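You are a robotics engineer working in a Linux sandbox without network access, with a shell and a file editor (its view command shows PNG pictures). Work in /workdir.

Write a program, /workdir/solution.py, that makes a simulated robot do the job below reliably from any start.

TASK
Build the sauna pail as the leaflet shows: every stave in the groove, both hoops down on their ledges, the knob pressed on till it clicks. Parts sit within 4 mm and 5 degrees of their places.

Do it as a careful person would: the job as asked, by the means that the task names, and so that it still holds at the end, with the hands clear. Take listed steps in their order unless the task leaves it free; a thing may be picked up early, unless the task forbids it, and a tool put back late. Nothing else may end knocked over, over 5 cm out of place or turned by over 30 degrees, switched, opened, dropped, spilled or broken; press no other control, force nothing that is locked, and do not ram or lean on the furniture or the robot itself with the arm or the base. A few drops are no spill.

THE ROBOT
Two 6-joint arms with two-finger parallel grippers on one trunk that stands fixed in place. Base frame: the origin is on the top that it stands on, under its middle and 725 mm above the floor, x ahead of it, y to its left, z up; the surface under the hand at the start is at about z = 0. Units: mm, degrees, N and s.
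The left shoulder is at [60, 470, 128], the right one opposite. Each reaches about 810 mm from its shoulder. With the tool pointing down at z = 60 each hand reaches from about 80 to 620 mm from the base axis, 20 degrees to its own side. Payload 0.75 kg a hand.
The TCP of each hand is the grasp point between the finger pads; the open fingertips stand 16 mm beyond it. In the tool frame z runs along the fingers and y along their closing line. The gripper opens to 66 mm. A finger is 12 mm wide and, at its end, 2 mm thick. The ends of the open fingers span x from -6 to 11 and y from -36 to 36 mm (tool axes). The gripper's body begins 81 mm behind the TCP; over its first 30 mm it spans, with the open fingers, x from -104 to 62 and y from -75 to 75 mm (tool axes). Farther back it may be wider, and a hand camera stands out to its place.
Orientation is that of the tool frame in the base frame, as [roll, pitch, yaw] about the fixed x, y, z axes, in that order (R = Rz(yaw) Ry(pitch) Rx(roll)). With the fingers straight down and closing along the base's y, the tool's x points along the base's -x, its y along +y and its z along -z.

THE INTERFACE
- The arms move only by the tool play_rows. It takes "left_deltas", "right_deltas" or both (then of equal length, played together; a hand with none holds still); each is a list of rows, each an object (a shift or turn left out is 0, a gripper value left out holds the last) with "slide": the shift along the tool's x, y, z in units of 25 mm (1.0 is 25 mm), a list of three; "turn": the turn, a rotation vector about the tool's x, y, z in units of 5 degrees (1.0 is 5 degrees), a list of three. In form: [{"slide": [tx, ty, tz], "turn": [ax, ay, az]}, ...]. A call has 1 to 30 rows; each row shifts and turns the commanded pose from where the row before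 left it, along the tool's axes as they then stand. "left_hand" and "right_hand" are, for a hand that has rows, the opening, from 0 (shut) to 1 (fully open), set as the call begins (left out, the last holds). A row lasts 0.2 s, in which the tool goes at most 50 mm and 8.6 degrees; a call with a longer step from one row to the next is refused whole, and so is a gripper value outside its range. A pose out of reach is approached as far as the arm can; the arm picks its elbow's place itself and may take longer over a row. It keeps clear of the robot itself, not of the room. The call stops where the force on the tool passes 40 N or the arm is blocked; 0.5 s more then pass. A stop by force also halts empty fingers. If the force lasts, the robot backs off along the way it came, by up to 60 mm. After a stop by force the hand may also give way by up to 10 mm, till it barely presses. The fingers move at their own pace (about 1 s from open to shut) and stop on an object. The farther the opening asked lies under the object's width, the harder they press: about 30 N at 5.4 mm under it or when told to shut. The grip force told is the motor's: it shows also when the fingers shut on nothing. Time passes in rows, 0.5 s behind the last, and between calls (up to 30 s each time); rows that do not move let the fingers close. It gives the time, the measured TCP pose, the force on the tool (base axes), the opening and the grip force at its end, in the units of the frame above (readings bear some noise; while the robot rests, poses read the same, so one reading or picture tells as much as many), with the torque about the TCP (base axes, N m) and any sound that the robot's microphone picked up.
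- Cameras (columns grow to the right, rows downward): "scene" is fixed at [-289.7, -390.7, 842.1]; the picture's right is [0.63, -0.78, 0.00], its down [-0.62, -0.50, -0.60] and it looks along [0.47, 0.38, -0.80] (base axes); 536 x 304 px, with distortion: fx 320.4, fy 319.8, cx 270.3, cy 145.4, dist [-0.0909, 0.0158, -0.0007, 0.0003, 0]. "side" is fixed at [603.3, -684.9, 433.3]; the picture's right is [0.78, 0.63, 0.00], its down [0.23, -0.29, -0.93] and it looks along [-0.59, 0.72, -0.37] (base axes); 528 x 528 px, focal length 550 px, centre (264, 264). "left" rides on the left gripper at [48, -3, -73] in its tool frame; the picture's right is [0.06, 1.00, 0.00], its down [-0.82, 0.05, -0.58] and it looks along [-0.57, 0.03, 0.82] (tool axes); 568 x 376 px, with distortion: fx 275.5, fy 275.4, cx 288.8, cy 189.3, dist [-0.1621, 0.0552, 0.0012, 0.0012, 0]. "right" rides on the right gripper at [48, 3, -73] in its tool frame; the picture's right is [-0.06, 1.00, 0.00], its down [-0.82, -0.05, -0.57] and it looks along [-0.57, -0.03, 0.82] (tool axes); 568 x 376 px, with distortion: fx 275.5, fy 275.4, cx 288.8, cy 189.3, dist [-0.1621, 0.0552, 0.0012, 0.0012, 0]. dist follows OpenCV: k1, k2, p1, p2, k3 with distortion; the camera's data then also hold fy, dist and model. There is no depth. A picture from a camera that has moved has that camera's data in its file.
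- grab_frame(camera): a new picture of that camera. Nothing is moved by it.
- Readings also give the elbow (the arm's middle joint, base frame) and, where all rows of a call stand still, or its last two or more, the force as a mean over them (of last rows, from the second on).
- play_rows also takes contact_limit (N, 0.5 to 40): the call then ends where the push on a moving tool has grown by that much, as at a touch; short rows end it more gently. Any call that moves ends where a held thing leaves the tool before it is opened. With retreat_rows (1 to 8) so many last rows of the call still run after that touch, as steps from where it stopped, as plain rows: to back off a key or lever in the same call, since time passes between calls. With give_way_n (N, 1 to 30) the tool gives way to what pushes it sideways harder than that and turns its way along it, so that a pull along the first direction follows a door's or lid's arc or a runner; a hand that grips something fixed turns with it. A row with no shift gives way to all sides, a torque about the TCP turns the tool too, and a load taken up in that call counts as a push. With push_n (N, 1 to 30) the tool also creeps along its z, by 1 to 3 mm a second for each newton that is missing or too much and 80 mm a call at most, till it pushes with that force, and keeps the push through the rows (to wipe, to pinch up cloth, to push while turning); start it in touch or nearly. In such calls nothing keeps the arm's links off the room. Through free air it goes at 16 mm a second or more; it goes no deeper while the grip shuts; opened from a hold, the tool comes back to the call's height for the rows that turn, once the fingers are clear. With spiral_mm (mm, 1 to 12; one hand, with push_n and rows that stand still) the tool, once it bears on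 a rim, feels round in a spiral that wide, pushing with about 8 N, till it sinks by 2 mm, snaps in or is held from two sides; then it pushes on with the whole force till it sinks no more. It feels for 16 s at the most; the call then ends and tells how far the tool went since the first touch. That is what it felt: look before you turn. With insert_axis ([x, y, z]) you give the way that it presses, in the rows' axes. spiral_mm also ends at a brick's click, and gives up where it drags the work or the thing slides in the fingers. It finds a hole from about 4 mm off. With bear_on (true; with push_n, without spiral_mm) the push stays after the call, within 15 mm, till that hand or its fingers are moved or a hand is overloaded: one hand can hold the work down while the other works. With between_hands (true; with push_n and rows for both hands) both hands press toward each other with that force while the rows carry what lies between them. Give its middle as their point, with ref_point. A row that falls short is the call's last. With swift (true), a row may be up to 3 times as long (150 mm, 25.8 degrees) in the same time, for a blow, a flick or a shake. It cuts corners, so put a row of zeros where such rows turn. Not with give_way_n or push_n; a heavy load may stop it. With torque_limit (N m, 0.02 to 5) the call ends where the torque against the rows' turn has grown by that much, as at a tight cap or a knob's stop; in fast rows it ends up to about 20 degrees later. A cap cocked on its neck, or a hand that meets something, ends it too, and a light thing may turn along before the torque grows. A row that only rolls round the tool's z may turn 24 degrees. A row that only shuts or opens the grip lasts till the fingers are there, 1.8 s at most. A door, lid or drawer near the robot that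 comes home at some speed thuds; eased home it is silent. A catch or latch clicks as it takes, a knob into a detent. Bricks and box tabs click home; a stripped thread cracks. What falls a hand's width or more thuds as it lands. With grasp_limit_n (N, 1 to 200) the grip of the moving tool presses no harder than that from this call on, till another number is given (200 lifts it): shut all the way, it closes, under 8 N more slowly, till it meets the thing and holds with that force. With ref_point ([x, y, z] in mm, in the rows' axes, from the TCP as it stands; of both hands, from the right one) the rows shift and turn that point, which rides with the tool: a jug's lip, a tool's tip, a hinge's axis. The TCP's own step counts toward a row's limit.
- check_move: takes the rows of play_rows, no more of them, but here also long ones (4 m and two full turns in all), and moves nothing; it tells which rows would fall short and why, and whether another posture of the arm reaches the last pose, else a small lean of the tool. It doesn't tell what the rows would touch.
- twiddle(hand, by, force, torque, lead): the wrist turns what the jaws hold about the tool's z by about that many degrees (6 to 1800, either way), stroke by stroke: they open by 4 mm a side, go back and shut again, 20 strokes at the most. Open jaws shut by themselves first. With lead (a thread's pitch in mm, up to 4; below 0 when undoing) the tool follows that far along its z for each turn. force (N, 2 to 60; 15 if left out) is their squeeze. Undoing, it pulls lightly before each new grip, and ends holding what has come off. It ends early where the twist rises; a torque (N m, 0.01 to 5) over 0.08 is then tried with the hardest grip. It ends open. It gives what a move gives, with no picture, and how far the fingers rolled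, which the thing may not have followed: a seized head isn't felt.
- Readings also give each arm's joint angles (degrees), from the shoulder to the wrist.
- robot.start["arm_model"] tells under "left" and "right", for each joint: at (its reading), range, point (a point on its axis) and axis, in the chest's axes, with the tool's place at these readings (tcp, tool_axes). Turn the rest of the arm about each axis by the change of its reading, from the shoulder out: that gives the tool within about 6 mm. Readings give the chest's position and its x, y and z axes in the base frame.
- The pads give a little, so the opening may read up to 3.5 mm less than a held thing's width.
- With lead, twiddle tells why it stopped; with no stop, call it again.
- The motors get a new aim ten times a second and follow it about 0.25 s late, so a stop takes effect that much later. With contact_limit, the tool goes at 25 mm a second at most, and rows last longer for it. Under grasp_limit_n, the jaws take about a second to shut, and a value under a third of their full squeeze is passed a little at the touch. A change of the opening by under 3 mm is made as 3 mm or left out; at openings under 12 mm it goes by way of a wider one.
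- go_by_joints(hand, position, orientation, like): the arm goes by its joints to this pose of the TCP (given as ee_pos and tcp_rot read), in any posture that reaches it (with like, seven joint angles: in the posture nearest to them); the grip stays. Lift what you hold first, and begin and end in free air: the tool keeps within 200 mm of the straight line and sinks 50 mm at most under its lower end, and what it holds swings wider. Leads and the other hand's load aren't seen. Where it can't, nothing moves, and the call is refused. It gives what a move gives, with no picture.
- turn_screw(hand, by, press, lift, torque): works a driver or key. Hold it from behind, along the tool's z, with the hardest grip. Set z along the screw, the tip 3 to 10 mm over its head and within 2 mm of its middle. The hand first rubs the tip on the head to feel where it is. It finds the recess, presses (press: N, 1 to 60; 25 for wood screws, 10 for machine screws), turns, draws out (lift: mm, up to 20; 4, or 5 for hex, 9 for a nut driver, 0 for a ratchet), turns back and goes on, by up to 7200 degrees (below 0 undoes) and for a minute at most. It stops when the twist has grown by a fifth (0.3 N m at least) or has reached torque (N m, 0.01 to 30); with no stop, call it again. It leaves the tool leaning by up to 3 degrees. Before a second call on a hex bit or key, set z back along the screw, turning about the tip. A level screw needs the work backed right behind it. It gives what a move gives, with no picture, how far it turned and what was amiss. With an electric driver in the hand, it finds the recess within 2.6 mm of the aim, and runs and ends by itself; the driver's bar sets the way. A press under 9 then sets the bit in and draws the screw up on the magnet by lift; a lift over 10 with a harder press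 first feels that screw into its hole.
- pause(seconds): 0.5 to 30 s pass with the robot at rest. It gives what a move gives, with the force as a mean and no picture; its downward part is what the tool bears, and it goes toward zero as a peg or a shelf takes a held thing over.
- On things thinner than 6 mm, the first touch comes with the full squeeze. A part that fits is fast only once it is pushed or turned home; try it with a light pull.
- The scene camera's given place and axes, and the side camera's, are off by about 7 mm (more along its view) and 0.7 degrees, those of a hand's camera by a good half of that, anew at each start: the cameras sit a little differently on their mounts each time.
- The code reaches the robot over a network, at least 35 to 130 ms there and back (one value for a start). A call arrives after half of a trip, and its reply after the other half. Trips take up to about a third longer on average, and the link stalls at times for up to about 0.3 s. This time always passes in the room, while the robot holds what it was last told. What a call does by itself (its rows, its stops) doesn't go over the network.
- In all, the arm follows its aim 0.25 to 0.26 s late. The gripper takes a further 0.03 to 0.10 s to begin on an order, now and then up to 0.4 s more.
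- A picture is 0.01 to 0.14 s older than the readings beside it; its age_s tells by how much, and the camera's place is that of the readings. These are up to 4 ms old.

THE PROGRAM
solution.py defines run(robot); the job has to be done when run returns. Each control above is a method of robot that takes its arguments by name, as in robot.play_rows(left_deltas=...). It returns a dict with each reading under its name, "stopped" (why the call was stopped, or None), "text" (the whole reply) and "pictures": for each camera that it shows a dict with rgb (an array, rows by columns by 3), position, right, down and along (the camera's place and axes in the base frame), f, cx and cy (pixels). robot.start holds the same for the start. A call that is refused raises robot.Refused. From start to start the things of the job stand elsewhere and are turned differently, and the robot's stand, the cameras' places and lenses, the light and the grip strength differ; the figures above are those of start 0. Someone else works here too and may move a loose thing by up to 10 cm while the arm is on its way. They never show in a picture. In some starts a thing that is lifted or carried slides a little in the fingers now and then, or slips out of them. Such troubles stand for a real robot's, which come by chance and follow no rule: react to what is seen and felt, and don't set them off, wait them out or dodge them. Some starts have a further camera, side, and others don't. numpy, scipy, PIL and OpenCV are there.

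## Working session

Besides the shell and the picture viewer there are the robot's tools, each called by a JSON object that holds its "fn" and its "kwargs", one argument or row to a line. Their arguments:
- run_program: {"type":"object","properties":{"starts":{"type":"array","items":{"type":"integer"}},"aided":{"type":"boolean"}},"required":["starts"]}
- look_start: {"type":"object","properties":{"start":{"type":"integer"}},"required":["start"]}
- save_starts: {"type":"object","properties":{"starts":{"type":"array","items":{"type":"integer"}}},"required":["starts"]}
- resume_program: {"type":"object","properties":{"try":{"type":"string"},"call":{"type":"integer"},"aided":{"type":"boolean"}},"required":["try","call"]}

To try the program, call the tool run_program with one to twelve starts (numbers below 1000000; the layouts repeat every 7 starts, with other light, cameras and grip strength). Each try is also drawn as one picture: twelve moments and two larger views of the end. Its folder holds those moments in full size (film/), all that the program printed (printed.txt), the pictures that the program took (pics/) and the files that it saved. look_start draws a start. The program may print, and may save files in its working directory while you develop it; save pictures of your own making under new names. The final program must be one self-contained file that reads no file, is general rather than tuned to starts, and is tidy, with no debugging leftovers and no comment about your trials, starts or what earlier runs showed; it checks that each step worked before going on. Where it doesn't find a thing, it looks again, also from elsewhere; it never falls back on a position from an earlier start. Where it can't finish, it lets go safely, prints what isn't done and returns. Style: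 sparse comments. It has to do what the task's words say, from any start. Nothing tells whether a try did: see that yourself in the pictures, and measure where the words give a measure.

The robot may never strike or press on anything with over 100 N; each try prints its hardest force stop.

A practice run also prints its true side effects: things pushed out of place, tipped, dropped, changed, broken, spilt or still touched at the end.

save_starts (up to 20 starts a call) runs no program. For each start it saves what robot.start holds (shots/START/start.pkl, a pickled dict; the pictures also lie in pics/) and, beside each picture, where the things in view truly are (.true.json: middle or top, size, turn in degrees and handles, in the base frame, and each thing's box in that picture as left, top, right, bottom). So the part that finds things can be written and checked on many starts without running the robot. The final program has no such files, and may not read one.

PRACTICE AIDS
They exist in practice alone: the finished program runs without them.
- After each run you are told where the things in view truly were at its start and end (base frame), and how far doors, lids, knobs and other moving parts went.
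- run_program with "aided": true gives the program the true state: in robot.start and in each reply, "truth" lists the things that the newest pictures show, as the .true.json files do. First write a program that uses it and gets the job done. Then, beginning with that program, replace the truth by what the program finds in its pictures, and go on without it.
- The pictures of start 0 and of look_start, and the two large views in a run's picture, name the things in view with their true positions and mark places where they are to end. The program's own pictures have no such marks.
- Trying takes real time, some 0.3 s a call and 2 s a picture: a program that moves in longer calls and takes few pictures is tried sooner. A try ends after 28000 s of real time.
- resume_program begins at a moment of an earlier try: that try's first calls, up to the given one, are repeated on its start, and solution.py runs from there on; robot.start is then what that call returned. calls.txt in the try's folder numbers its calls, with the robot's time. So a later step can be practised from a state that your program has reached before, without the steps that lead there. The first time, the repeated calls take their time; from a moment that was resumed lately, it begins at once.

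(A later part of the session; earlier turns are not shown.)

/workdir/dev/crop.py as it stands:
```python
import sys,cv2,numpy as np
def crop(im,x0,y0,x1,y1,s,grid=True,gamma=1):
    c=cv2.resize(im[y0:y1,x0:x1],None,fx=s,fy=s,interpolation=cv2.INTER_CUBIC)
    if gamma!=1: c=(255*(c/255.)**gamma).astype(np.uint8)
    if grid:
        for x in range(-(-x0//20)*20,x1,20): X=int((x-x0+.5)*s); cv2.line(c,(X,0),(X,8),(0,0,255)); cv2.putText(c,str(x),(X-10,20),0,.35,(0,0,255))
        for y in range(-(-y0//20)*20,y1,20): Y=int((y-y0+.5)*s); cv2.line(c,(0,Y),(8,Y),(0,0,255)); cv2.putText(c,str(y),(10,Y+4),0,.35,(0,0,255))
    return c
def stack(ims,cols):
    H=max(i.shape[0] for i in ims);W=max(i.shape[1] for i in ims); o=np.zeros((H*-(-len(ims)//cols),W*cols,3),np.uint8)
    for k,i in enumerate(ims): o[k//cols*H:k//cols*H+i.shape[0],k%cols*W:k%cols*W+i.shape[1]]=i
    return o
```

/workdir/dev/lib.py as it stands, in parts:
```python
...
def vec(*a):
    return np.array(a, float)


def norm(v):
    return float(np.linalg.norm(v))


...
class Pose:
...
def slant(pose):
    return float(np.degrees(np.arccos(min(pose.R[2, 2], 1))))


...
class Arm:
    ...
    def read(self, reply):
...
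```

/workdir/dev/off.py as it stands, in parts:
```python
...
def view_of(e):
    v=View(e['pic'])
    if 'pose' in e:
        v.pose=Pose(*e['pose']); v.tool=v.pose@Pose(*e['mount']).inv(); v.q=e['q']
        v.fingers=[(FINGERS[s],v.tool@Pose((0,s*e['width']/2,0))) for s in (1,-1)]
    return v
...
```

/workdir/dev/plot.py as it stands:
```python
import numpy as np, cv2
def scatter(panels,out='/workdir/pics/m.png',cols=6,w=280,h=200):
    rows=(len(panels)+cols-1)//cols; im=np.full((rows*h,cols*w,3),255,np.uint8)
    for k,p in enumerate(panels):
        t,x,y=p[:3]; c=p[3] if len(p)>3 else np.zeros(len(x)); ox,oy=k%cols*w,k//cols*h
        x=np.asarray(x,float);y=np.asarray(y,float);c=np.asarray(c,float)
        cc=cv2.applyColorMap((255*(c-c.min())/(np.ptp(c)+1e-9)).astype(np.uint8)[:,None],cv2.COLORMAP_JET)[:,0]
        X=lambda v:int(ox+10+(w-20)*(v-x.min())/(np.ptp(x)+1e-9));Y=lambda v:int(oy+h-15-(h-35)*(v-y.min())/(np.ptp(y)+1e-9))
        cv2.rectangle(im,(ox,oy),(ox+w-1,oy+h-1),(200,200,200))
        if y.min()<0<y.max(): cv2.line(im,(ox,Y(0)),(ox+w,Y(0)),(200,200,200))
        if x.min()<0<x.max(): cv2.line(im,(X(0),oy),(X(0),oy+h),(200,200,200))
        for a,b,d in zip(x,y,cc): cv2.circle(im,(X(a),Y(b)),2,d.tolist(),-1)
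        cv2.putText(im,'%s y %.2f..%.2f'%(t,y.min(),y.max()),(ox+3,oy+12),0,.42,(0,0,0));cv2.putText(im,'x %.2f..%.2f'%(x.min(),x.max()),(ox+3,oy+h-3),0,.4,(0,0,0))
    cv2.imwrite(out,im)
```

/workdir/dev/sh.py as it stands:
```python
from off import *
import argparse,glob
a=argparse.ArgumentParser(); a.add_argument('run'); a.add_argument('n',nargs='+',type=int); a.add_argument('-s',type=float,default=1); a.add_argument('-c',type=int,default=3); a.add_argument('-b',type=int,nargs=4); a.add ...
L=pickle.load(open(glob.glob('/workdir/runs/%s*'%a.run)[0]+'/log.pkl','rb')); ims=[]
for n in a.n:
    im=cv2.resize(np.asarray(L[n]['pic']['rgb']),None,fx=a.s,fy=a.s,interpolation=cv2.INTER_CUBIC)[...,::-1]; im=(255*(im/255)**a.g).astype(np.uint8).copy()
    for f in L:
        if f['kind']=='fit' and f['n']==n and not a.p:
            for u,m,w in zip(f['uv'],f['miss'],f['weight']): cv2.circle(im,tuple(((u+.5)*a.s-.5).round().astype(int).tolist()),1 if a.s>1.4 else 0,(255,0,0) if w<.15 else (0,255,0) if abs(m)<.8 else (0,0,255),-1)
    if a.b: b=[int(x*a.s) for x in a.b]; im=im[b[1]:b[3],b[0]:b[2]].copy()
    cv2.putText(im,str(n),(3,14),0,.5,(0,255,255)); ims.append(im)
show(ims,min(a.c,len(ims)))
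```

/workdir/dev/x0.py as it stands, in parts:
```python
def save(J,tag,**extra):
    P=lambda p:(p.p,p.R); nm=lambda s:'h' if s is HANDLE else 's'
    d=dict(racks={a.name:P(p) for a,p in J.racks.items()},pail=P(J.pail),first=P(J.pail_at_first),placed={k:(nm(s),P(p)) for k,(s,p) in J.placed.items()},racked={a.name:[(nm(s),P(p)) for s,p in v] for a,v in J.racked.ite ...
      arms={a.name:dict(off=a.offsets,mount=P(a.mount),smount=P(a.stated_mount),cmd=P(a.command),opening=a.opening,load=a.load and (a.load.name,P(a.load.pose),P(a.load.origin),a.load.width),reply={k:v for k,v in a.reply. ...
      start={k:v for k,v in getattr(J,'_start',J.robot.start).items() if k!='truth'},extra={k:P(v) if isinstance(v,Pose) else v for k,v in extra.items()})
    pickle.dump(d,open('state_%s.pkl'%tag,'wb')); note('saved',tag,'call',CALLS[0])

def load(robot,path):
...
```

```bash
cd /workdir; cat dev/x0.py; grep -v "inch\|   pic" runs/031_start6/notes.txt | cut -c1-170 | head -120
```

```text
def save(J,tag,**extra):
    P=lambda p:(p.p,p.R); nm=lambda s:'h' if s is HANDLE else 's'
    d=dict(racks={a.name:P(p) for a,p in J.racks.items()},pail=P(J.pail),first=P(J.pail_at_first),placed={k:(nm(s),P(p)) for k,(s,p) in J.placed.items()},racked={a.name:[(nm(s),P(p)) for s,p in v] for a,v in J.racked.items()},
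      arms={a.name:dict(off=a.offsets,mount=P(a.mount),smount=P(a.stated_mount),cmd=P(a.command),opening=a.opening,load=a.load and (a.load.name,P(a.load.pose),P(a.load.origin),a.load.width),reply={k:v for k,v in a.reply.items() if k not in('pictures','truth')}) for a in J.arms},calls=CALLS[0],
      start={k:v for k,v in getattr(J,'_start',J.robot.start).items() if k!='truth'},extra={k:P(v) if isinstance(v,Pose) else v for k,v in extra.items()})
    pickle.dump(d,open('state_%s.pkl'%tag,'wb')); note('saved',tag,'call',CALLS[0])

def load(robot,path):
    d=pickle.load(open(path,'rb')); sh=lambda n:HANDLE if n=='h' else STAVE
    class R0: start=d['start']
    J=Job(R0()); J._start=d['start']; J.extra={k:Pose(*v) if isinstance(v,tuple) else v for k,v in d.get('extra',{}).items()}; J.robot=robot; CALLS[0]=d['calls']
    for a in J.arms:
        e=d['arms'][a.name]; a.robot=robot; a.offsets=e['off']; a.mount=Pose(*e['mount']); a.command=Pose(*e['cmd']); a.opening=e['opening']; a.read(e['reply'])
        J.racked[a]=[(sh(n),Pose(*p)) for n,p in d['racked'][a.name]]
        if e.get('load'): n,p,o,w=e['load']; a.load=Load(n,Pose(*p),Pose(*o),w)
    J.racks={a:Pose(*d.get('racks',{'left':((277,193,12),np.eye(3)),'right':((291,-280,12),np.eye(3))})[a.name]) for a in J.arms if a.name in d.get('racks',('left','right'))}
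    J.pail=Pose(*d['pail']); J.pail_at_first=Pose(*d.get('first',((205,-28,32),np.eye(3)))); J.placed={k:(sh(n),Pose(*p)) for k,(n,p) in d['placed'].items()}
    return J
   scene 13
scene disc [172.5  -7.5  32. ] 1.3314105
mount left 1.00 87 [ 9.19  0.84 -6.79] [-0.16  0.07 -0.01]
  disc (1.0, 117)
  disc (1.0, 120)
  disc (1.0, 100)
  disc (1.0, 100)
  disc (1.0, 100)
  disc (0.99, 99)
  disc (1.0, 120)
calib 7 [0.06 0.11 0.14 0.17 0.24 0.03] [155.02 -15.59  32.  ] 2.28
   left [-0.02 -0.11 -0.23  0.38  2.44  0.32  0.43 -0.1   0.22  0.21 -0.09 -0.09] +- [1.97 0.16 0.17 0.11 0.15 0.43]
   scene 59
scene disc [172.5  -7.5  32. ] 1.3526448
mount right 0.98 88 [-1.87 -0.67  4.05] [ 0.03  0.01 -0.  ]
  disc (1.0, 120)
  disc (1.0, 113)
  disc (1.0, 100)
  disc (1.0, 90)
  disc (1.0, 90)
  disc (1.0, 115)
  disc (1.0, 120)
calib 7 [0.33 0.26 0.18 0.22 0.13 0.06] [172.74 -19.63  32.  ] 1.60
   right [ 0.06  0.33 -0.25 -2.81 -0.16 -1.28 -0.2   0.01  0.58 -0.05  0.03  0.04] +- [1.97 0.17 0.19 0.12 0.16 0.45]
calib 14 [0.23 0.22 0.24 0.19 0.2  0.05] [159.05 -15.61  32.  ] 3.03
   left [-0.46 -0.12 -0.22  0.4   2.33  0.62  0.27 -0.2   0.33  0.2  -0.12 -0.1 ] +- [0.18 0.16 0.17 0.11 0.13 0.38]
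   right [ 1.82  0.32 -0.24 -2.79 -0.26 -0.96 -0.01 -0.11  0.69 -0.07  0.06  0.04] +- [0.19 0.17 0.19 0.12 0.15 0.4 ]
rack 0.76999503 0.76 376 [ 208.65 -245.74   11.34] [ -0.28  -0.22 -89.97]
   pail 0.70 74 [159.26 -14.54  32.02] [-0.19 -0.06  3.08] +- [0.17 0.22 0.38]
drag 43.80 11.92
   width 0.00
   pail 0.02 2 [159.96 -14.49  31.89] [ 0.   -0.02  3.08] +- [0.65 1.91 0.86]
   pail 0.71 150 [189.31 -67.8   30.12] [-0.12  0.08  4.35] +- [0.19 0.18 0.45]
   pail 0.60 64 [188.35 -66.75  31.93] [-0.29 -0.18  4.45] +- [0.16 0.22 0.38]
drag 53.21 10.55
   width 3.40
   pail 0.74 71 [201.44 -21.45  29.41] [-0.4  -0.36 16.52] +- [0.23 0.43 0.46]
drag 6.05 1.52
   width 3.10
   pail 0.66 69 [203.36 -17.31  30.06] [-0.29 -0.34 16.57] +- [0.21 0.4  0.38]
drag 1.73 1.57
saved step1 call 84
rack 0.64509386 0.81 527 [226.05 181.73  12.51] [  0.09  -0.02 -94.1 ]
== slot 0 left side 1 tilt 10 slack 9.55 [-55.  30.   0.]
   rack stave 0.76 94 [ 0.41 -0.13  0.12] [0.26 0.09 0.65]
   width 7.40
   in hand 0.74 112 [0.34 0.45 1.51] [ 0.12 -0.06  0.61] +- [0.12 0.31 0.24]
   in hand 0.68 97 [-0.43  2.95 -0.16] [1.16 0.2  0.55] +- [0.15 0.48 0.29]
   pail 0.81 90 [203.88 -20.57  31.57] [ 0.33 -0.06 16.61] +- [0.33 0.49 0.68]
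   aside {}
   at rim [0.3  0.33 0.98]
   depth 5.09 [ 0.71  1.29 20.93]
   in hand 0.60 86 [ 0.27 -0.18  0.07] [-0.04 -0.11  0.  ] +- [0.15 0.48 0.24]
   seated [ 0.68  0.58 -0.54] 0.65
   pail 0.57 62 [203.95 -20.63  31.07] [ 0.35 -0.1  16.71] +- [0.3  0.48 0.71]
   placed 0 0.55 61 [0.05 0.85 2.43] [-0.05  0.12  0.56]
saved step2 call 112
== slot 1 left side 1 tilt 12 slack 8.20 [ 45. -30.   0.]
   rack stave 0.83 88 [ 0.09 -0.68  0.2 ] [ 0.17  0.19 -0.11]
   width 8.60
   in hand 0.65 77 [0.77 0.87 1.4 ] [ 0.58 -0.24  0.25] +- [0.17 0.6  0.34]
   in hand 0.68 81 [-0.43  0.14  0.89] [-0.15  0.3   0.48] +- [0.19 0.42 0.7 ]
   pail 0.94 84 [204.45 -22.13  31.28] [ 0.32  0.   16.71] +- [0.29 0.67 0.65]
   placed 0 0.73 40 [0.27 1.17 2.67] [-0.02  0.37 -0.36]
   aside {-1: np.float64(1.1600675563059915)}
   at rim [0.09 1.07 1.83]
   depth 4.24 [ 0.98  0.24 21.78]
   in hand 0.53 62 [ 0.33  1.39 -0.1 ] [ 0.75 -0.17  0.07] +- [0.2  0.71 0.23]
   seated [0.85 0.78 0.18] 1.13
   pail 0.93 66 [204.51 -21.76  31.56] [ 0.26 -0.11 16.75] +- [0.3  0.65 0.64]
   placed 1 0.73 40 [0.9  0.88 0.56] [ 0.17  0.3  -0.05]
saved 1 call 137
== slot 2 left side 1 tilt 10 slack 3.21 [ -5. -30.   0.]
   rack stave 0.83 97 [ 0.46 -0.38  0.53] [0.23 0.03 0.13]
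   width 8.60
   in hand 0.70 92 [0.74 0.4  0.3 ] [ 0.23 -0.19  0.37] +- [0.16 0.22 0.31]
   in hand 0.76 99 [-0.45  0.12 -0.48] [ 0.04  0.14 -0.3 ] +- [0.17 0.19 0.53]
   pail 0.96 68 [205.04 -21.56  31.54] [ 0.22  0.13 16.67] +- [0.34 0.75 0.76]
   placed 1 1.00 22 [0.76 0.72 0.54] [0.18 0.18 0.  ]
   aside {-1: np.float64(0.5260075166305793)}
   at rim [1.26 0.75 1.32]
   depth 3.73 [ 0.9  -0.22 22.28]
   in hand 0.57 71 [-0.62  2.22  2.74] [ 1.22  0.27 -0.42] +- [0.23 0.48 0.86]
   seated [0.16 1.87 2.67] 1.63
   pail 0.97 63 [205.04 -20.73  32.66] [ 0.1   0.06 16.6 ] +- [0.37 0.34 0.45]
   placed 2 0.65 72 [-0.68  1.13  0.49] [0.16 0.54 0.53]
saved 2 call 162
== slot 3 left side 1 tilt 2 slack 1.37 [45. 30.  0.]
   rack stave 0.66 62 [ 0.59  2.62 -0.46] [-0.68  0.18  0.69]
   width 8.60
   in hand 0.54 66 [-1.34  0.25 -0.18] [-1.07  0.8  -0.27] +- [0.14 0.32 0.68]
   in hand 0.61 69 [ 2.   -2.14 -3.63] [-0.64 -0.9  -1.32] +- [0.16 0.19 0.96]
   pail 0.94 49 [205.41 -20.78  31.65] [ 0.16  0.14 16.68] +- [0.41 0.71 0.83]
   placed 2 0.62 8 [-0.51  1.04  0.68] [0.15 0.81 0.51]
   aside {-1: np.float64(1.015367172248545)}
   at rim [0.47 1.58 2.41]
   depth 4.00 [-0.08  1.96 22.02]
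   in hand 0.34 32 [0. 0. 0.] [0. 0. 0.] +- [0.12 0.29 1.15]
   seated [-3.88  2.09 19.94] 1.34
   in hand 0.53 52 [ 0.25 -2.96 -2.13] [-1.47 -0.34 -1.84] +- [0.23 0.21 1.07]
   pail 0.95 54 [205.98 -27.6   32.78] [ 0.04  0.17 16.7 ] +- [0.4  0.47 0.6 ]
   placed 2 0.80 20 [-0.73  0.82  0.59] [0.2  0.38 0.58]
   aside {-1: np.float64(0.6551712372920481)}
   at rim [0.37 0.55 1.98]
   depth 4.12 [ 0.3   0.74 21.88]
   in hand 0.43 36 [-0.27 -0.06 -1.17] [-0.88  0.09  0.81] +- [0.14 0.29 1.82]
   seated [-0.38  0.02  0.61] 0.68
   pail 0.95 53 [207.2  -29.41  30.15] [ 0.29  0.21 16.75] +- [0.34 0.25 0.43]
   placed 3 0.77 40 [ 0.6  -0.22  0.6 ] [ 0.05  1.03 -0.22]
saved 3 call 200
== slot 4 left side -1 tilt 12 slack 1.05 [-5. 30.  0.]
   rack stave 0.71 77 [ 1.56 -0.25 -0.23] [ 0.07 -0.31 -0.13]
   width 8.60
   in hand 0.63 76 [ 0.62 -0.24  1.6 ] [-0.32 -0.34  0.18] +- [0.14 0.36 0.54]
   in hand 0.81 100 [-0.    0.63  0.75] [ 0.14  0.01 -0.24] +- [0.1  0.43 0.22]
   pail 0.97 94 [205.51 -27.45  32.42] [ 0.28 -0.2  16.86] +- [0.26 0.43 0.44]
   placed 3 0.23 6 [ 0.72 -0.71  0.43] [ 0.13  1.33 -0.24]
   aside {-1: np.float64(-0.287429152796544)}
   at rim [0.46 0.01 1.31]
   depth 4.33 [ 0.07  0.12 21.67]
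```

```bash
cd /workdir; grep -v "inch" runs/031_start0/notes.txt | cut -c1-170 | tail -40; ls runs/031_start0 runs/031_start0/film
```

```text
   depth 4.14 [-0.85  0.64 21.85]
   pic 722 right call 315
   in hand 0.80 101 [ 0.57 -0.05  0.04] [ 0.14 -0.25 -0.77] +- [0.15 0.32 0.31]
   seated [-1.37 -0.4   0.16] 0.56
   pic 729 right call 318
   pail 1.00 3 [223.04  11.54  31.98] [ 0.    0.   17.72] +- [1.3  1.64 1.  ]
   placed 11 0.42 39 [-0.4  -3.16 -0.36] [ 0.54 -0.46  2.1 ]
   pic 735 right call 320
   pail 1.00 3 [223.33  11.46  31.99] [ 0.    0.   17.72] +- [1.29 1.64 1.  ]
   placed 11 0.50 44 [-0.62 -2.65  0.71] [ 0.34 -0.2   2.49]
   pic 741 right call 322
   pail 0.75 3 [223.24  11.46  31.98] [ 0.    0.   17.72] +- [1.29 1.66 1.  ]
   placed 11 0.56 49 [-1.2  -3.09  0.36] [ 0.42 -0.08  2.57]
saved 11 call 323
== slot 10 right side -1 tilt 10 slack 11.23 [-5. 30.  0.]
   pic 749 right call 325
   rack stave 0.85 93 [-0.45 -1.44  0.6 ] [-0.17 -0.46 -0.12]
   width 8.80
   pic 764 right call 332
   in hand 0.80 92 [ 0.25 -0.17  1.23] [-0.11  0.46  0.38] +- [0.08 0.21 0.49]
   pic 771 right call 335
   in hand 0.85 101 [ 0.33 -0.47  2.33] [-0.12 -0.16 -0.17] +- [0.08 0.2  0.67]
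   pail 1.00 1 [223.83  12.05  32.03] [-0.   -0.   17.79] +- [2.   0.57 1.  ]
   placed 11 0.39 28 [-1.18 -2.87  0.18] [ 0.33 -0.47  2.24]
   aside {1: np.float64(-3.308586149720358)}
   at rim [-0.36 -1.43  1.32]
   depth 4.25 [-0.57 -1.9  21.74]
   pic 792 right call 344
   in hand 0.87 111 [ 0.89 -1.37 -1.98] [-0.55 -0.45 -0.46] +- [0.13 0.38 0.29]
   seated [-1.1 -0.1  0.8] 0.39
   pic 799 right call 347
   pail 0.83 5 [223.44  11.53  31.97] [ 0.    0.   17.72] +- [1.77 0.81 1.  ]
   placed 10 0.40 40 [-1.09 -1.48  0.7 ] [ 0.08 -0.37  0.9 ]
   pic 805 right call 349
   pail 0.80 4 [223.25  11.9   31.98] [ 0.    0.   17.72] +- [1.83 0.88 1.  ]
   placed 10 0.23 23 [-0.75 -3.16  0.17] [ 0.22 -0.5   1.14]
   pic 811 right call 351
   pail 0.67 4 [223.32  11.87  31.98] [ 0.    0.   17.72] +- [1.79 0.86 1.  ]
   placed 10 0.30 31 [-0.48 -5.05 -0.88] [ 0.65 -0.18  1.81]
STOPPED the stave in slot 10 is not seen standing in the groove
runs/031_start0:
calls.txt
film
film.png
log.pkl
notes.txt
pics
printed.txt
solution.py
state_1.pkl
state_11.pkl
state_2.pkl
state_3.pkl
state_4.pkl
state_5.pkl
state_6.pkl
state_7.pkl
state_step1.pkl
state_step2.pkl
state_step3.pkl

runs/031_start0/film:
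00_0s.png
01_21s.png
02_49s.png
03_77s.png
04_100s.png
05_127s.png
06_170s.png
07_217s.png
08_279s.png
09_349s.png
10_455s.png
11_559s.png
```

```bash
cd /workdir/dev; python3 sh.py 031_start0 729 735 741 799 805 811 -c 3 -s 1.1
```

```text
(no output)
```

View /workdir/pics/m.png

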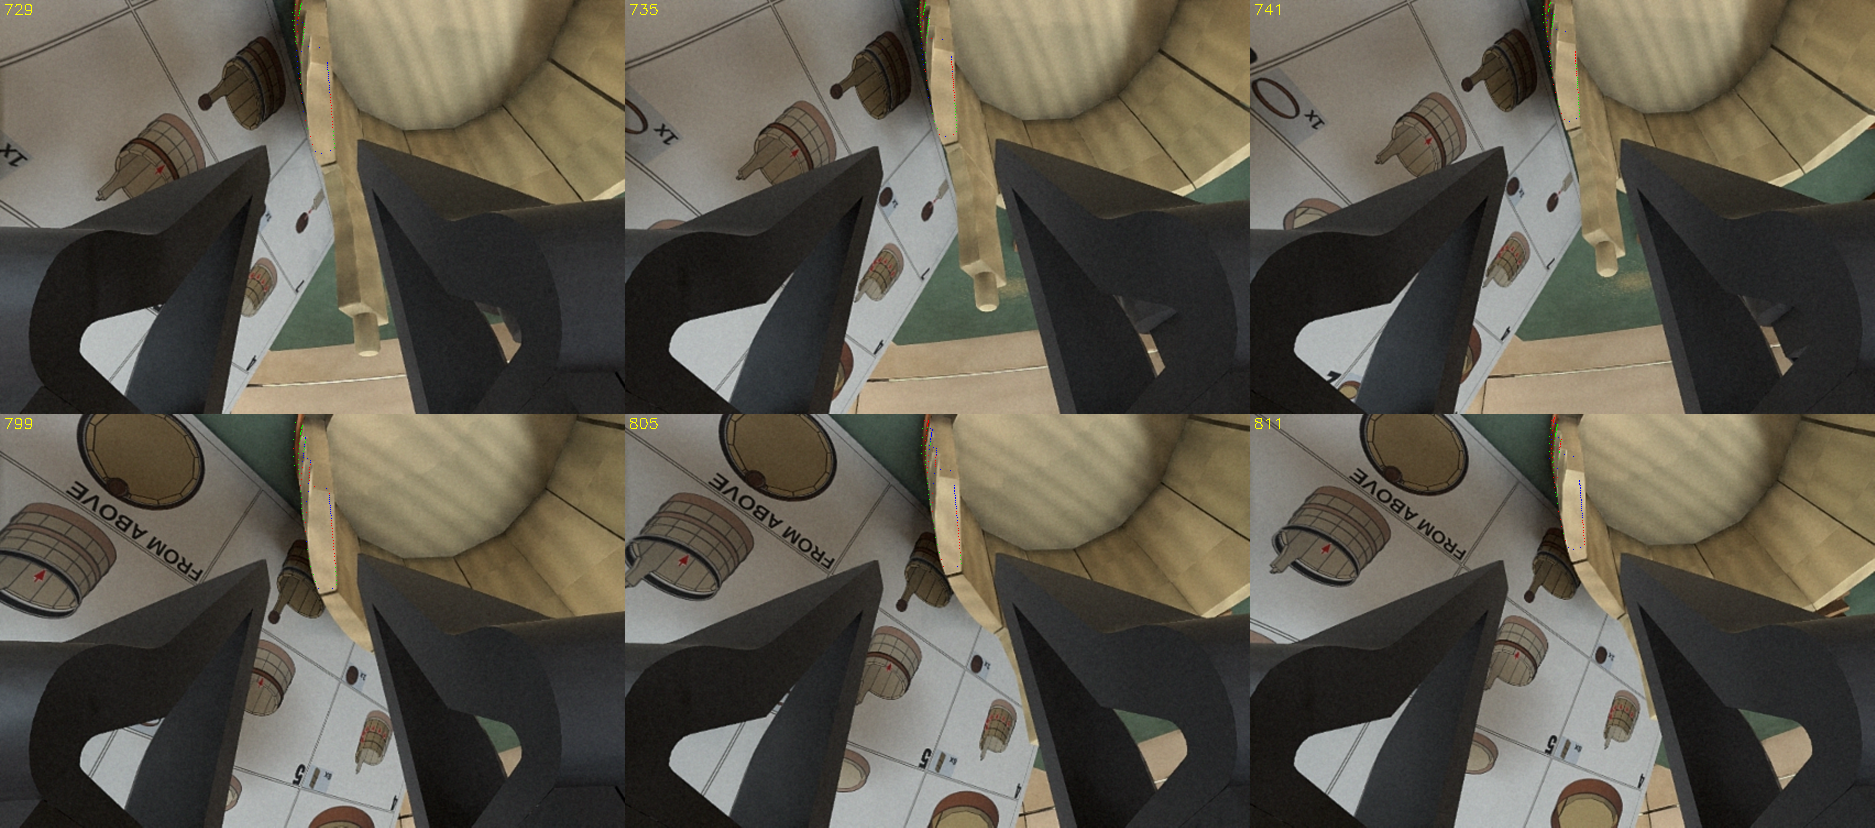

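```bash
cd /workdir; awk '/== slot 3/,/saved 3/' runs/031_start6/notes.txt | cut -c1-170; cd dev; python3 sh.py 031_start6 $(awk '/== slot 3/,/saved 3/' ../runs/031_start6/notes.txt | grep -o "pic [0-9]*" | cut -d' ' -f2 | head -8) -c 4 -s 1.2 -b 110 0 490 260
```

```text
== slot 3 left side 1 tilt 2 slack 1.37 [45. 30.  0.]
   pic 377 left call 165
   rack stave 0.66 62 [ 0.59  2.62 -0.46] [-0.68  0.18  0.69]
     inch [-0. -0. -5.] -> [ 0.57 -0.06  0.3 ] [-0.28 -0.41 -0.09]
     inch [-0. -0. -5.] -> [-0.34  0.02  0.1 ] [-0.27 -0.36 -0.06]
   width 8.60
   pic 392 left call 172
   in hand 0.54 66 [-1.34  0.25 -0.18] [-1.07  0.8  -0.27] +- [0.14 0.32 0.68]
   pic 401 left call 176
   in hand 0.61 69 [ 2.   -2.14 -3.63] [-0.64 -0.9  -1.32] +- [0.16 0.19 0.96]
   pail 0.94 49 [205.41 -20.78  31.65] [ 0.16  0.14 16.68] +- [0.41 0.71 0.83]
   placed 2 0.62 8 [-0.51  1.04  0.68] [0.15 0.81 0.51]
   aside {-1: np.float64(1.015367172248545)}
     inch [-0. -0. -4.] -> [-0.46  0.41  0.9 ] [-0.05  0.11  0.  ]
     inch [-0. -0. -3.] -> [-0.64  0.03  0.11] [-0.09  0.15  0.01]
     inch [-0.  -0.  -2.5] -> [-0.52 -0.2   0.91] [-0.1   0.16  0.02]
   at rim [0.47 1.58 2.41]
     inch [-0. -0. -6.] -> [-0.75 -0.82  0.52] [-0.19  0.19 -0.07]
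   depth 4.00 [-0.08  1.96 22.02]
     inch [ -0.    -0.   -10.26] -> [-1.06 -4.22  9.59] [-1.42  0.07  0.02]
   pic 420 left call 184
   in hand 0.34 32 [0. 0. 0.] [0. 0. 0.] +- [0.12 0.29 1.15]
   seated [-3.88  2.09 19.94] 1.34
   pic 427 left call 187
   in hand 0.53 52 [ 0.25 -2.96 -2.13] [-1.47 -0.34 -1.84] +- [0.23 0.21 1.07]
   pail 0.95 54 [205.98 -27.6   32.78] [ 0.04  0.17 16.7 ] +- [0.4  0.47 0.6 ]
   placed 2 0.80 20 [-0.73  0.82  0.59] [0.2  0.38 0.58]
   aside {-1: np.float64(0.6551712372920481)}
     inch [-0. -0. -4.] -> [ 0.16 -0.71  0.58] [-0.16 -0.01  0.15]
     inch [-0. -0. -3.] -> [ 0.09 -0.12  0.27] [-0.08  0.02  0.11]
     inch [-0.  -0.  -2.5] -> [ 0.15 -0.09  0.48] [-0.13 -0.    0.13]
   at rim [0.37 0.55 1.98]
     inch [-0. -0. -6.] -> [-0.03 -0.21  0.38] [-0.16 -0.01  0.14]
   depth 4.12 [ 0.3   0.74 21.88]
     inch [ -0.    -0.   -10.19] -> [ 0.31 -0.23  0.15] [-0.24 -0.05  0.18]
     inch [ -0.    -0.   -10.34] -> [-0.07 -0.25  2.03] [-0.29  0.03 -0.12]
   pic 448 left call 196
   in hand 0.43 36 [-0.27 -0.06 -1.17] [-0.88  0.09  0.81] +- [0.14 0.29 1.82]
   seated [-0.38  0.02  0.61] 0.68
   pic 455 left call 199
   pail 0.95 53 [207.2  -29.41  30.15] [ 0.29  0.21 16.75] +- [0.34 0.25 0.43]
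   placed 3 0.77 40 [ 0.6  -0.22  0.6 ] [ 0.05  1.03 -0.22]
saved 3 call 200
```

View /workdir/pics/m.png

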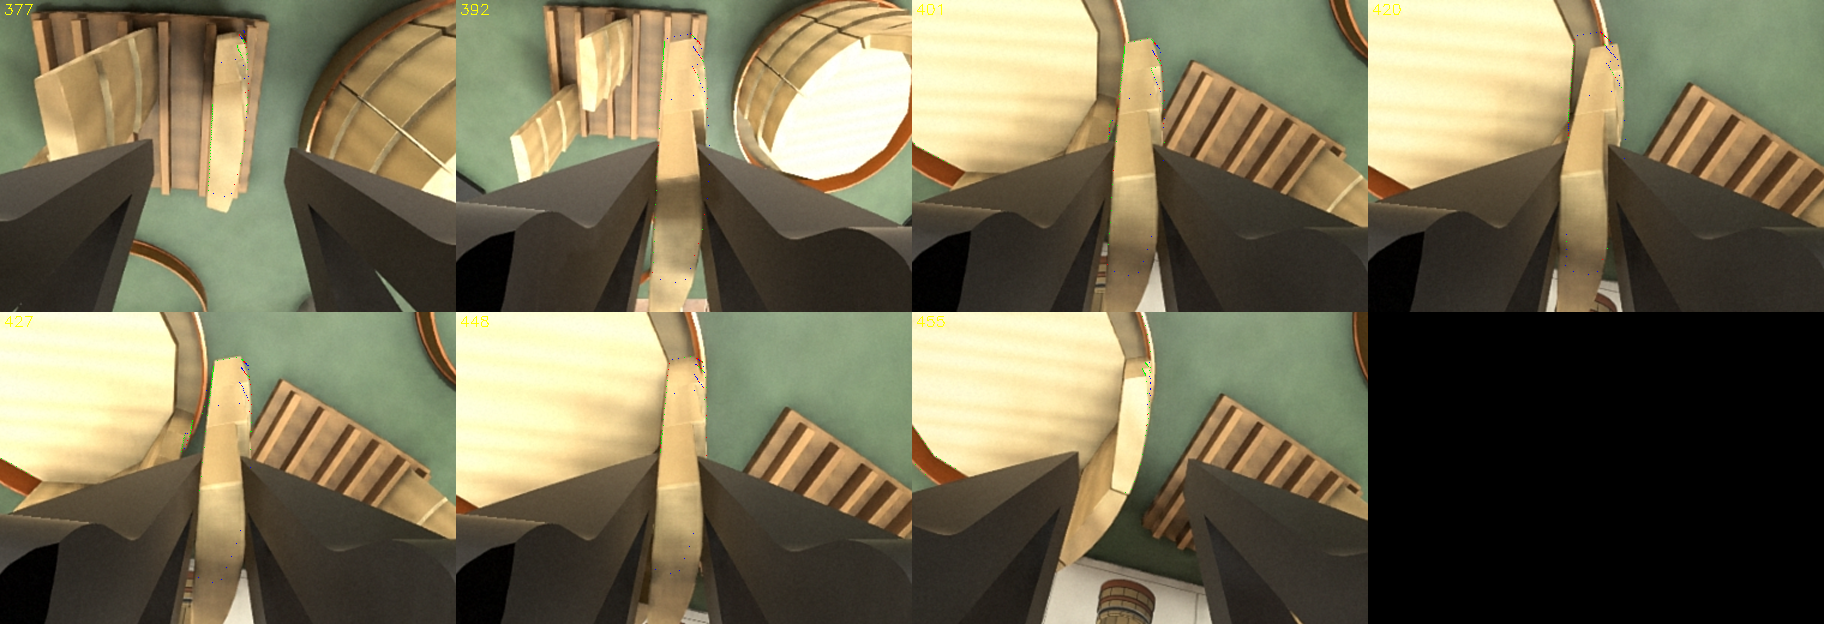

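```bash
cd /workdir/dev; python3 - <<'E'
from off import *
L=pickle.load(open('/workdir/runs/031_start6/log.pkl','rb'))
for i in range(398,406): print(i,L[i]['kind'])
T=L[400]['truth']
for t in (T['things'] if isinstance(T,dict) else T): print(str(t)[:330])
E
ls /workdir/runs | tr '\n' ' '; nproc; free -g | head -2
```

```text
398 truth
399 move
400 truth
401 pic
402 fit
403 fit
404 fit
405 truth
{'name': 'pail bottom', 'centre': [208.0, -19.0, 16.0], 'size': [190.0, 190.0, 32.0], 'yaw': -74.0, 'tilt': 0, 'foot_top_z': [0.0, 32.0]}
{'name': 'handle stave', 'centre': [288.0, 2.0, 105.0], 'size': [16.0, 47.0, 197.0], 'yaw': 15.0, 'tilt': 0, 'foot_top_z': [6.0, 203.0]}
{'name': 'stave', 'centre': [260.0, 176.0, 76.0], 'size': [16.0, 47.0, 128.0], 'yaw': -95.0, 'tilt': 0, 'foot_top_z': [12.0, 140.0]}
{'name': 'stave', 'centre': [188.0, 75.0, 130.0], 'size': [16.0, 47.0, 128.0], 'yaw': 105.0, 'tilt': 5, 'foot_top_z': [64.0, 196.0]}
{'name': 'stave', 'centre': [204.0, 231.0, 76.0], 'size': [16.0, 47.0, 128.0], 'yaw': -95.0, 'tilt': 0, 'foot_top_z': [12.0, 140.0]}
{'name': 'stave', 'centre': [228.0, 61.0, 70.0], 'size': [16.0, 47.0, 128.0], 'yaw': 76.0, 'tilt': 0, 'foot_top_z': [6.0, 134.0]}
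{'name': 'stave', 'centre': [266.0, 40.0, 70.0], 'size': [16.0, 47.0, 128.0], 'yaw': 46.0, 'tilt': 0, 'foot_top_z': [6.0, 134.0]}
{'name': 'stave', 'centre': [238.0, -197.0, 76.0], 'size': [16.0, 47.0, 128.0], 'yaw': -91.0, 'tilt': 0, 'foot_top_z': [12.0, 140.0]}
{'name': 'stave', 'centre': [238.0, -247.0, 76.0], 'size': [16.0, 47.0, 128.0], 'yaw': -91.0, 'tilt': 0, 'foot_top_z': [12.0, 140.0]}
{'name': 'stave', 'centre': [237.0, -297.0, 76.0], 'size': [16.0, 47.0, 128.0], 'yaw': -91.0, 'tilt': 0, 'foot_top_z': [12.0, 140.0]}
{'name': 'stave', 'centre': [178.0, -197.0, 76.0], 'size': [16.0, 47.0, 128.0], 'yaw': -91.0, 'tilt': 0, 'foot_top_z': [12.0, 140.0]}
{'name': 'stave', 'centre': [178.0, -247.0, 76.0], 'size': [16.0, 47.0, 128.0], 'yaw': -91.0, 'tilt': 0, 'foot_top_z': [12.0, 140.0]}
{'name': 'stave', 'centre': [177.0, -297.0, 76.0], 'size': [16.0, 47.0, 128.0], 'yaw': -91.0, 'tilt': 0, 'foot_top_z': [12.0, 140.0]}
{'name': 'copper hoop', 'centre': [23.0, 238.0, 9.0], 'size': [183.0, 183.0, 18.0], 'yaw': -97.0, 'tilt': 0, 'foot_top_z': [0.0, 18.0]}
{'name': 'black hoop', 'centre': [23.0, -262.0, 9.0], 'size': [177.0, 177.0, 18.0], 'yaw': -93.0, 'tilt': 0, 'foot_top_z': [0.0, 18.0]}
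{'name': 'grip knob', 'centre': [30.0, -118.0, 14.0], 'size': [31.0, 31.0, 28.0], 'yaw': -83.0, 'tilt': 0, 'foot_top_z': [0.0, 28.0]}
002_start3 003_start0 004_start0 004_start2 005_start0 005_start13 006_start3 007_start0 007_start13 008_start0 009_start0 010_start0 011_start0 012_start0 013_start1 014_start1 015_start1 016_start1 017_start1 018_start1 019_start1 020_start1 021_start1 022_start1 023_start1 024_start1 025_start1 026_start1 027_start1 028_start1 029_start1 030_start1 031_start0 031_start2 031_start6 2
               total        used        free      shared  buff/cache   available
Mem:               3           0           3           0           0           3
```

```bash
cd /workdir/dev; cat > h1.py <<'E'
from off import *
import glob,re
def things(T): return T['things'] if isinstance(T,dict) else T
def held_pics(run):
    L=pickle.load(open(run+'/log.pkl','rb')); N=open(run+'/notes.txt').read().split('\n'); out=[]; slot_=None
    for i,l in enumerate(N):
        if l.startswith('== slot'): slot_=l.split()[2]+' t'+l.split()[7]; k=0
        if l.startswith('   in hand'):
            n=int(N[i-1].split()[1]); f=L[n+1]; T=L[n-1]['truth'] if L[n-1]['kind']=='truth' else None
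            out.append((slot_,k,n,L[n],f,T,l)); k+=1
    return out
if __name__=='__main__':
  for run in sys.argv[1:]:
    for s,k,n,e,f,T,l in held_pics(glob.glob('/workdir/runs/'+run+'*')[0]):
        v=view_of(e); P=Pose(*f['pose'])  # pivot-centred
        piv=P.p; t=min((t for t in things(T) if 'stave' in t['name']),key=lambda t:norm(vec(*t['centre'])-piv+(0,0,40)))
        print(s,k,n,l.split()[2],'est tilt %.1f'%slant(P),'true',t['tilt'],'pivot-centre',P.R.T@(piv-vec(*t['centre'])),'top-piv %.1f'%(t['foot_top_z'][1]-piv[2]))
E
python3 h1.py 031_start6 031_start0
```

```text
0 t10 0 217 0.74 est tilt 0.2 true 0 pivot-centre [-3.98 -6.19 46.72] top-piv 51.3
0 t10 1 224 0.68 est tilt 1.0 true 0 pivot-centre [-7.15  1.66 45.94] top-piv 53.0
0 t10 2 244 0.60 est tilt 0.6 true 1 pivot-centre [-7.32  0.64 45.45] top-piv 53.6
1 t12 0 274 0.65 est tilt 0.6 true 0 pivot-centre [-2.71 -4.62 39.64] top-piv 24.4
1 t12 1 281 0.68 est tilt 0.3 true 0 pivot-centre [-6.43  4.22 39.44] top-piv 24.5
1 t12 2 302 0.53 est tilt 1.1 true 1 pivot-centre [-6.73  4.   38.69] top-piv 25.3
2 t10 0 332 0.70 est tilt 0.2 true 0 pivot-centre [-1.77 -4.74 39.69] top-piv 24.3
2 t10 1 339 0.76 est tilt 0.1 true 0 pivot-centre [-5.18  4.28 38.38] top-piv 25.6
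2 t10 2 360 0.57 est tilt 1.6 true 1 pivot-centre [-5.62  5.17 41.7 ] top-piv 22.2
3 t2 0 392 0.54 est tilt 2.5 true 3 pivot-centre [-3.97  1.64 36.8 ] top-piv 28.2
3 t2 1 401 0.61 est tilt 1.1 true 5 pivot-centre [-2.45  6.82 32.67] top-piv 33.4
3 t2 2 420 0.34 est tilt 3.5 true 5 pivot-centre [-5.83 11.34 37.01] top-piv 28.4
3 t2 3 427 0.53 est tilt 1.7 true 5 pivot-centre [-3.36  8.6  34.7 ] top-piv 31.6
3 t2 4 448 0.43 est tilt 0.7 true 6 pivot-centre [-3.21  9.83 35.3 ] top-piv 30.8
4 t12 0 478 0.63 est tilt 1.1 true 1 pivot-centre [-2.71 -5.66 38.7 ] top-piv 25.3
4 t12 1 485 0.81 est tilt 0.4 true 1 pivot-centre [-0.49  2.97 37.36] top-piv 26.6
4 t12 2 506 0.41 est tilt 1.0 true 0 pivot-centre [ 0.69  1.81 37.39] top-piv 26.6
0 t10 0 187 0.81 est tilt 1.0 true 0 pivot-centre [-2.03 -9.25 47.64] top-piv 51.5
0 t10 1 194 0.76 est tilt 0.7 true 1 pivot-centre [-8.43  2.49 47.53] top-piv 51.4
0 t10 2 216 0.71 est tilt 2.0 true 1 pivot-centre [-8.54  6.28 45.93] top-piv 52.9
1 t12 0 246 0.85 est tilt 0.6 true 1 pivot-centre [-0.83 -7.01 39.61] top-piv 24.4
1 t12 1 253 0.81 est tilt 0.4 true 0 pivot-centre [-5.97  5.72 38.1 ] top-piv 25.9
1 t12 2 274 0.77 est tilt 0.8 true 1 pivot-centre [-5.01  5.42 37.75] top-piv 27.2
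2 t10 0 304 0.85 est tilt 1.0 true 1 pivot-centre [-1.04 -7.91 40.66] top-piv 23.4
2 t10 1 311 0.77 est tilt 0.7 true 0 pivot-centre [-3.08  4.96 37.87] top-piv 26.1
2 t10 2 334 0.78 est tilt 0.7 true 0 pivot-centre [-2.4   5.11 38.13] top-piv 25.9
3 t10 0 366 0.89 est tilt 0.2 true 0 pivot-centre [-1.83 -7.26 40.02] top-piv 24.0
3 t10 1 375 0.80 est tilt 0.6 true 1 pivot-centre [ 0.02  5.79 39.3 ] top-piv 24.7
3 t10 2 396 0.80 est tilt 0.5 true 0 pivot-centre [ 0.51  3.82 36.36] top-piv 27.6
4 t10 0 426 0.79 est tilt 0.6 true 0 pivot-centre [-2.37 -8.15 39.46] top-piv 24.5
4 t10 1 433 0.84 est tilt 0.6 true 0 pivot-centre [ 1.62  1.81 37.71] top-piv 26.3
4 t10 2 454 0.46 est tilt 1.3 true 0 pivot-centre [ 3.11  1.86 38.36] top-piv 26.6
5 t24 0 484 0.82 est tilt 1.0 true 0 pivot-centre [-2.68 -9.51 43.13] top-piv 21.7
5 t24 1 491 0.83 est tilt 0.8 true 0 pivot-centre [ 2.55 -0.4  39.91] top-piv 24.1
5 t24 2 514 0.55 est tilt 1.0 true 1 pivot-centre [ 2.13  0.24 39.77] top-piv 24.2
6 t24 0 550 0.83 est tilt 0.9 true 0 pivot-centre [-2.6  -8.17 41.22] top-piv 22.9
6 t24 1 557 0.86 est tilt 0.1 true 1 pivot-centre [ 3.15 -4.13 39.84] top-piv 24.2
6 t24 2 578 0.85 est tilt 0.8 true 1 pivot-centre [ 2.67 -4.54 40.49] top-piv 24.5
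7 t10 0 608 0.75 est tilt 0.6 true 0 pivot-centre [-3.25 -7.79 40.6 ] top-piv 23.5
7 t10 1 615 0.81 est tilt 0.6 true 1 pivot-centre [ 0.37 -6.65 39.83] top-piv 25.1
7 t10 2 636 0.67 est tilt 1.2 true 2 pivot-centre [ 0.8  -5.57 39.95] top-piv 24.1
11 t12 0 666 0.79 est tilt 0.7 true 1 pivot-centre [-2.81 -7.28 40.32] top-piv 23.6
11 t12 1 673 0.85 est tilt 0.4 true 0 pivot-centre [-10.37   0.08  41.82] top-piv 22.2
11 t12 2 692 0.77 est tilt 0.8 true 1 pivot-centre [-9.26  1.22 37.51] top-piv 27.5
11 t12 3 699 0.87 est tilt 0.2 true 1 pivot-centre [-9.79  1.44 40.22] top-piv 23.7
11 t12 4 722 0.80 est tilt 0.6 true 1 pivot-centre [-9.61  0.95 40.1 ] top-piv 24.9
10 t10 0 764 0.80 est tilt 0.5 true 0 pivot-centre [-2.82 -7.86 39.91] top-piv 24.0
10 t10 1 771 0.85 est tilt 0.5 true 1 pivot-centre [-8.64 -3.97 41.29] top-piv 22.6
10 t10 2 792 0.87 est tilt 0.4 true 1 pivot-centre [-9.21 -3.87 36.93] top-piv 27.1
```

```bash
cd /workdir/dev; python3 sh.py 031_start6 377 392 401 448 339 360 -c 6 -s 3.2 -b 235 15 335 275
```

```text
(no output)
```

View /workdir/pics/m.png

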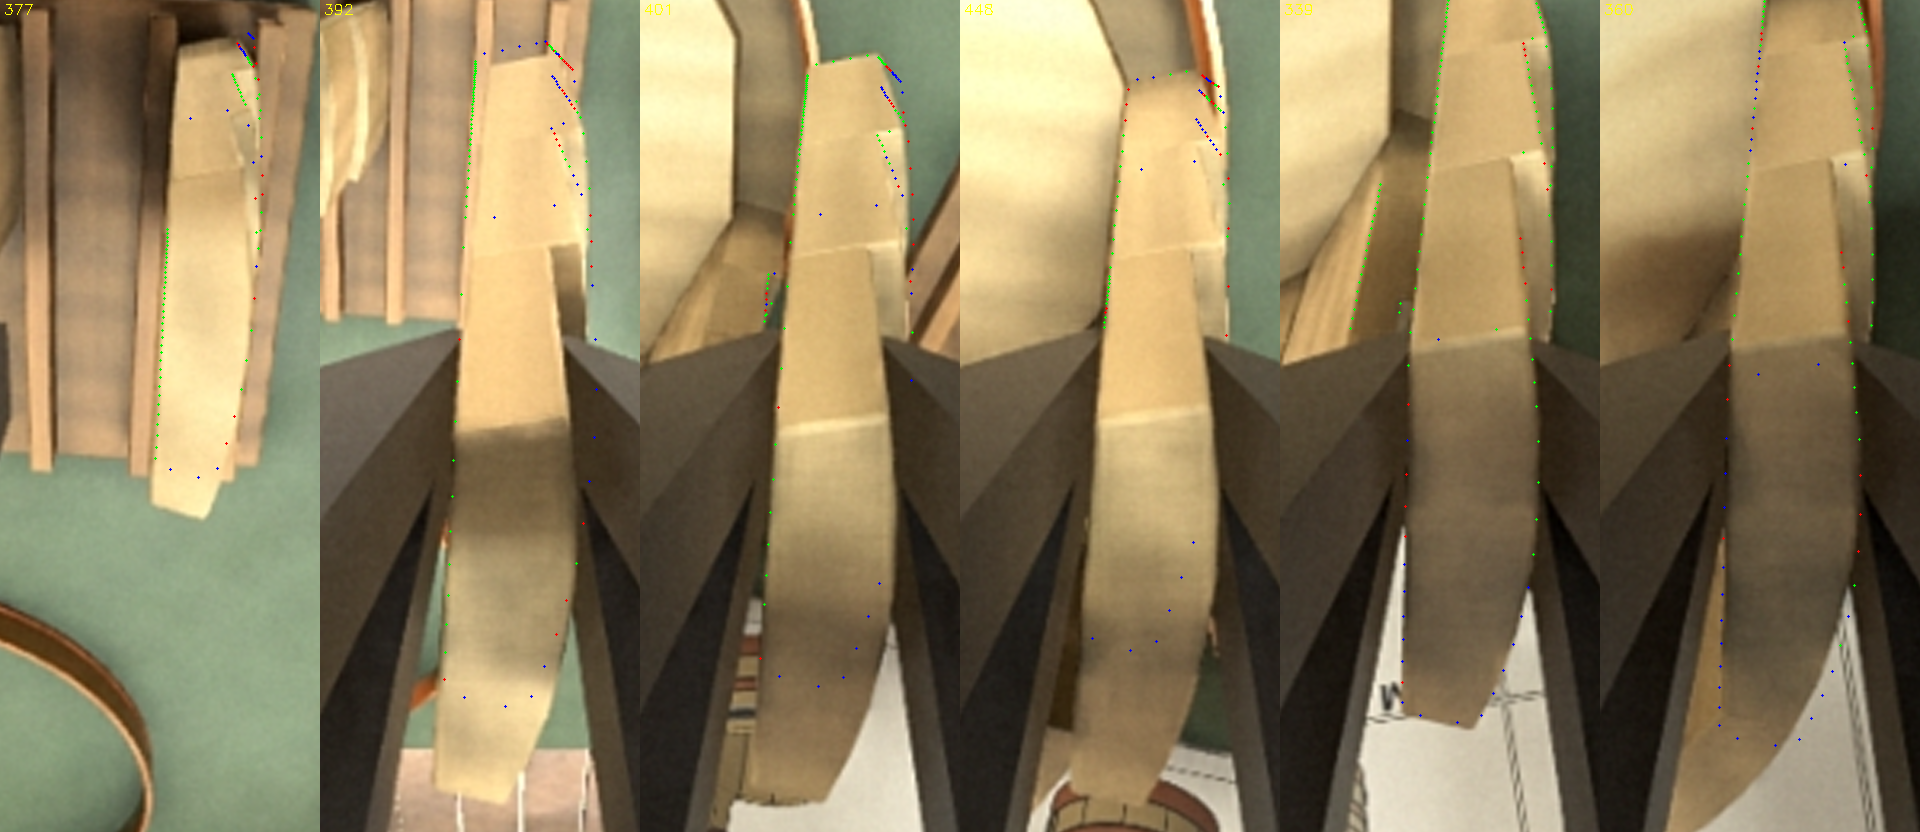

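```bash
cd /workdir/dev; python3 - <<'E'
from h1 import *
L=pickle.load(open('/workdir/runs/031_start6/log.pkl','rb')); last=None
for i,e in enumerate(L[:420]):
    if e['kind']=='truth':
        s=sorted((tuple(t['centre']),t['yaw'],t['tilt']) for t in things(e['truth']) if 'stave' in t['name'] and t['centre'][1]>100 and t['centre'][2]<112)
        if s!=last: print(i,' '.join('(%d,%d,%d y%d t%d)'%(*c,y,t) for c,y,t in s)); last=s
E
grep -n "rack " /workdir/runs/031_start*/notes.txt | cut -c18-150
```

```text
0 (196,131,76 y-95 t0) (200,181,76 y-95 t0) (204,231,76 y-95 t0) (256,126,76 y-95 t0) (260,176,76 y-95 t0) (264,226,111 y-95 t0)
210 (196,131,76 y-95 t0) (200,181,76 y-95 t0) (204,231,76 y-95 t0) (256,126,76 y-95 t0) (260,176,76 y-95 t0) (264,226,110 y-95 t0)
212 (196,131,76 y-95 t0) (200,181,76 y-95 t0) (204,231,76 y-95 t0) (256,126,76 y-95 t0) (260,176,76 y-95 t0)
269 (196,131,96 y-95 t0) (200,181,76 y-95 t0) (204,231,76 y-95 t0) (256,126,76 y-95 t0) (260,176,76 y-95 t0)
271 (200,181,76 y-95 t0) (204,231,76 y-95 t0) (256,126,76 y-95 t0) (260,176,76 y-95 t0)
327 (200,181,98 y-95 t0) (204,231,76 y-95 t0) (256,126,76 y-95 t0) (260,176,76 y-95 t0)
329 (204,231,76 y-95 t0) (256,126,76 y-95 t0) (260,176,76 y-95 t0)
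387 (204,231,76 y-95 t0) (255,125,97 y-95 t0) (260,176,76 y-95 t0)
389 (204,231,76 y-95 t0) (260,176,76 y-95 t0)
_start0/notes.txt:43:rack 0.66203994 0.88 297 [ 205.33 -266.05   12.62] [ -0.06  -0.49 -97.33]
_start0/notes.txt:61:rack 0.6772862 0.86 385 [211.91 239.18  13.38] [  -0.01   -0.   -100.87]
_start0/notes.txt:64:   rack stave 0.73 117 [ 0.92 -1.57  0.51] [-0.4  -0.12 -2.82]
_start0/notes.txt:92:   rack stave 0.61 50 [1.02 0.91 0.32] [-0.05  0.3   0.08]
_start0/notes.txt:120:   rack stave 0.75 64 [1.36 0.17 0.78] [-0.19  0.18 -0.15]
_start0/notes.txt:149:   rack stave 0.76 82 [1.13 1.19 0.7 ] [0.22 0.06 0.08]
_start0/notes.txt:177:   rack stave 0.90 107 [-0.23  0.97  0.55] [ 0.03  0.09 -0.11]
_start0/notes.txt:205:   rack stave 0.85 99 [-0.29  0.43  0.96] [-0.06  0.28 -0.02]
_start0/notes.txt:236:   rack stave 0.79 78 [-1.55 -0.97  0.11] [ 0.22 -0.21  0.04]
_start0/notes.txt:264:   rack stave 0.82 99 [-1.79 -0.7   0.31] [ 0.19 -0.14  0.04]
_start0/notes.txt:292:   rack stave 0.78 80 [-0.7  -2.1   1.12] [-0.24 -0.4   0.02]
_start0/notes.txt:342:   rack stave 0.85 93 [-0.45 -1.44  0.6 ] [-0.17 -0.46 -0.12]
_start2/notes.txt:42:rack 0.77454484 0.77 428 [ 276.52 -303.33   11.43] [ -0.45  -0.03 -99.29]
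_start2/notes.txt:54:rack 0.70034736 0.83 464 [285.1  162.47  11.52] [  0.39   0.07 -97.21]
_start6/notes.txt:43:rack 0.76999503 0.76 376 [ 208.65 -245.74   11.34] [ -0.28  -0.22 -89.97]
_start6/notes.txt:71:rack 0.64509386 0.81 527 [226.05 181.73  12.51] [  0.09  -0.02 -94.1 ]
_start6/notes.txt:74:   rack stave 0.76 94 [ 0.41 -0.13  0.12] [0.26 0.09 0.65]
_start6/notes.txt:101:   rack stave 0.83 88 [ 0.09 -0.68  0.2 ] [ 0.17  0.19 -0.11]
_start6/notes.txt:129:   rack stave 0.83 97 [ 0.46 -0.38  0.53] [0.23 0.03 0.13]
_start6/notes.txt:157:   rack stave 0.66 62 [ 0.59  2.62 -0.46] [-0.68  0.18  0.69]
_start6/notes.txt:200:   rack stave 0.71 77 [ 1.56 -0.25 -0.23] [ 0.07 -0.31 -0.13]
```

```bash
cd /workdir; python3 -c "
from PIL import Image
im=Image.open('runs/030_start1/film.png'); print(im.size)
w,h=im.size; im.crop((0,int(h*.5),w,h)).save('pics/m.png')"
```

```text
(1280, 1000)
```

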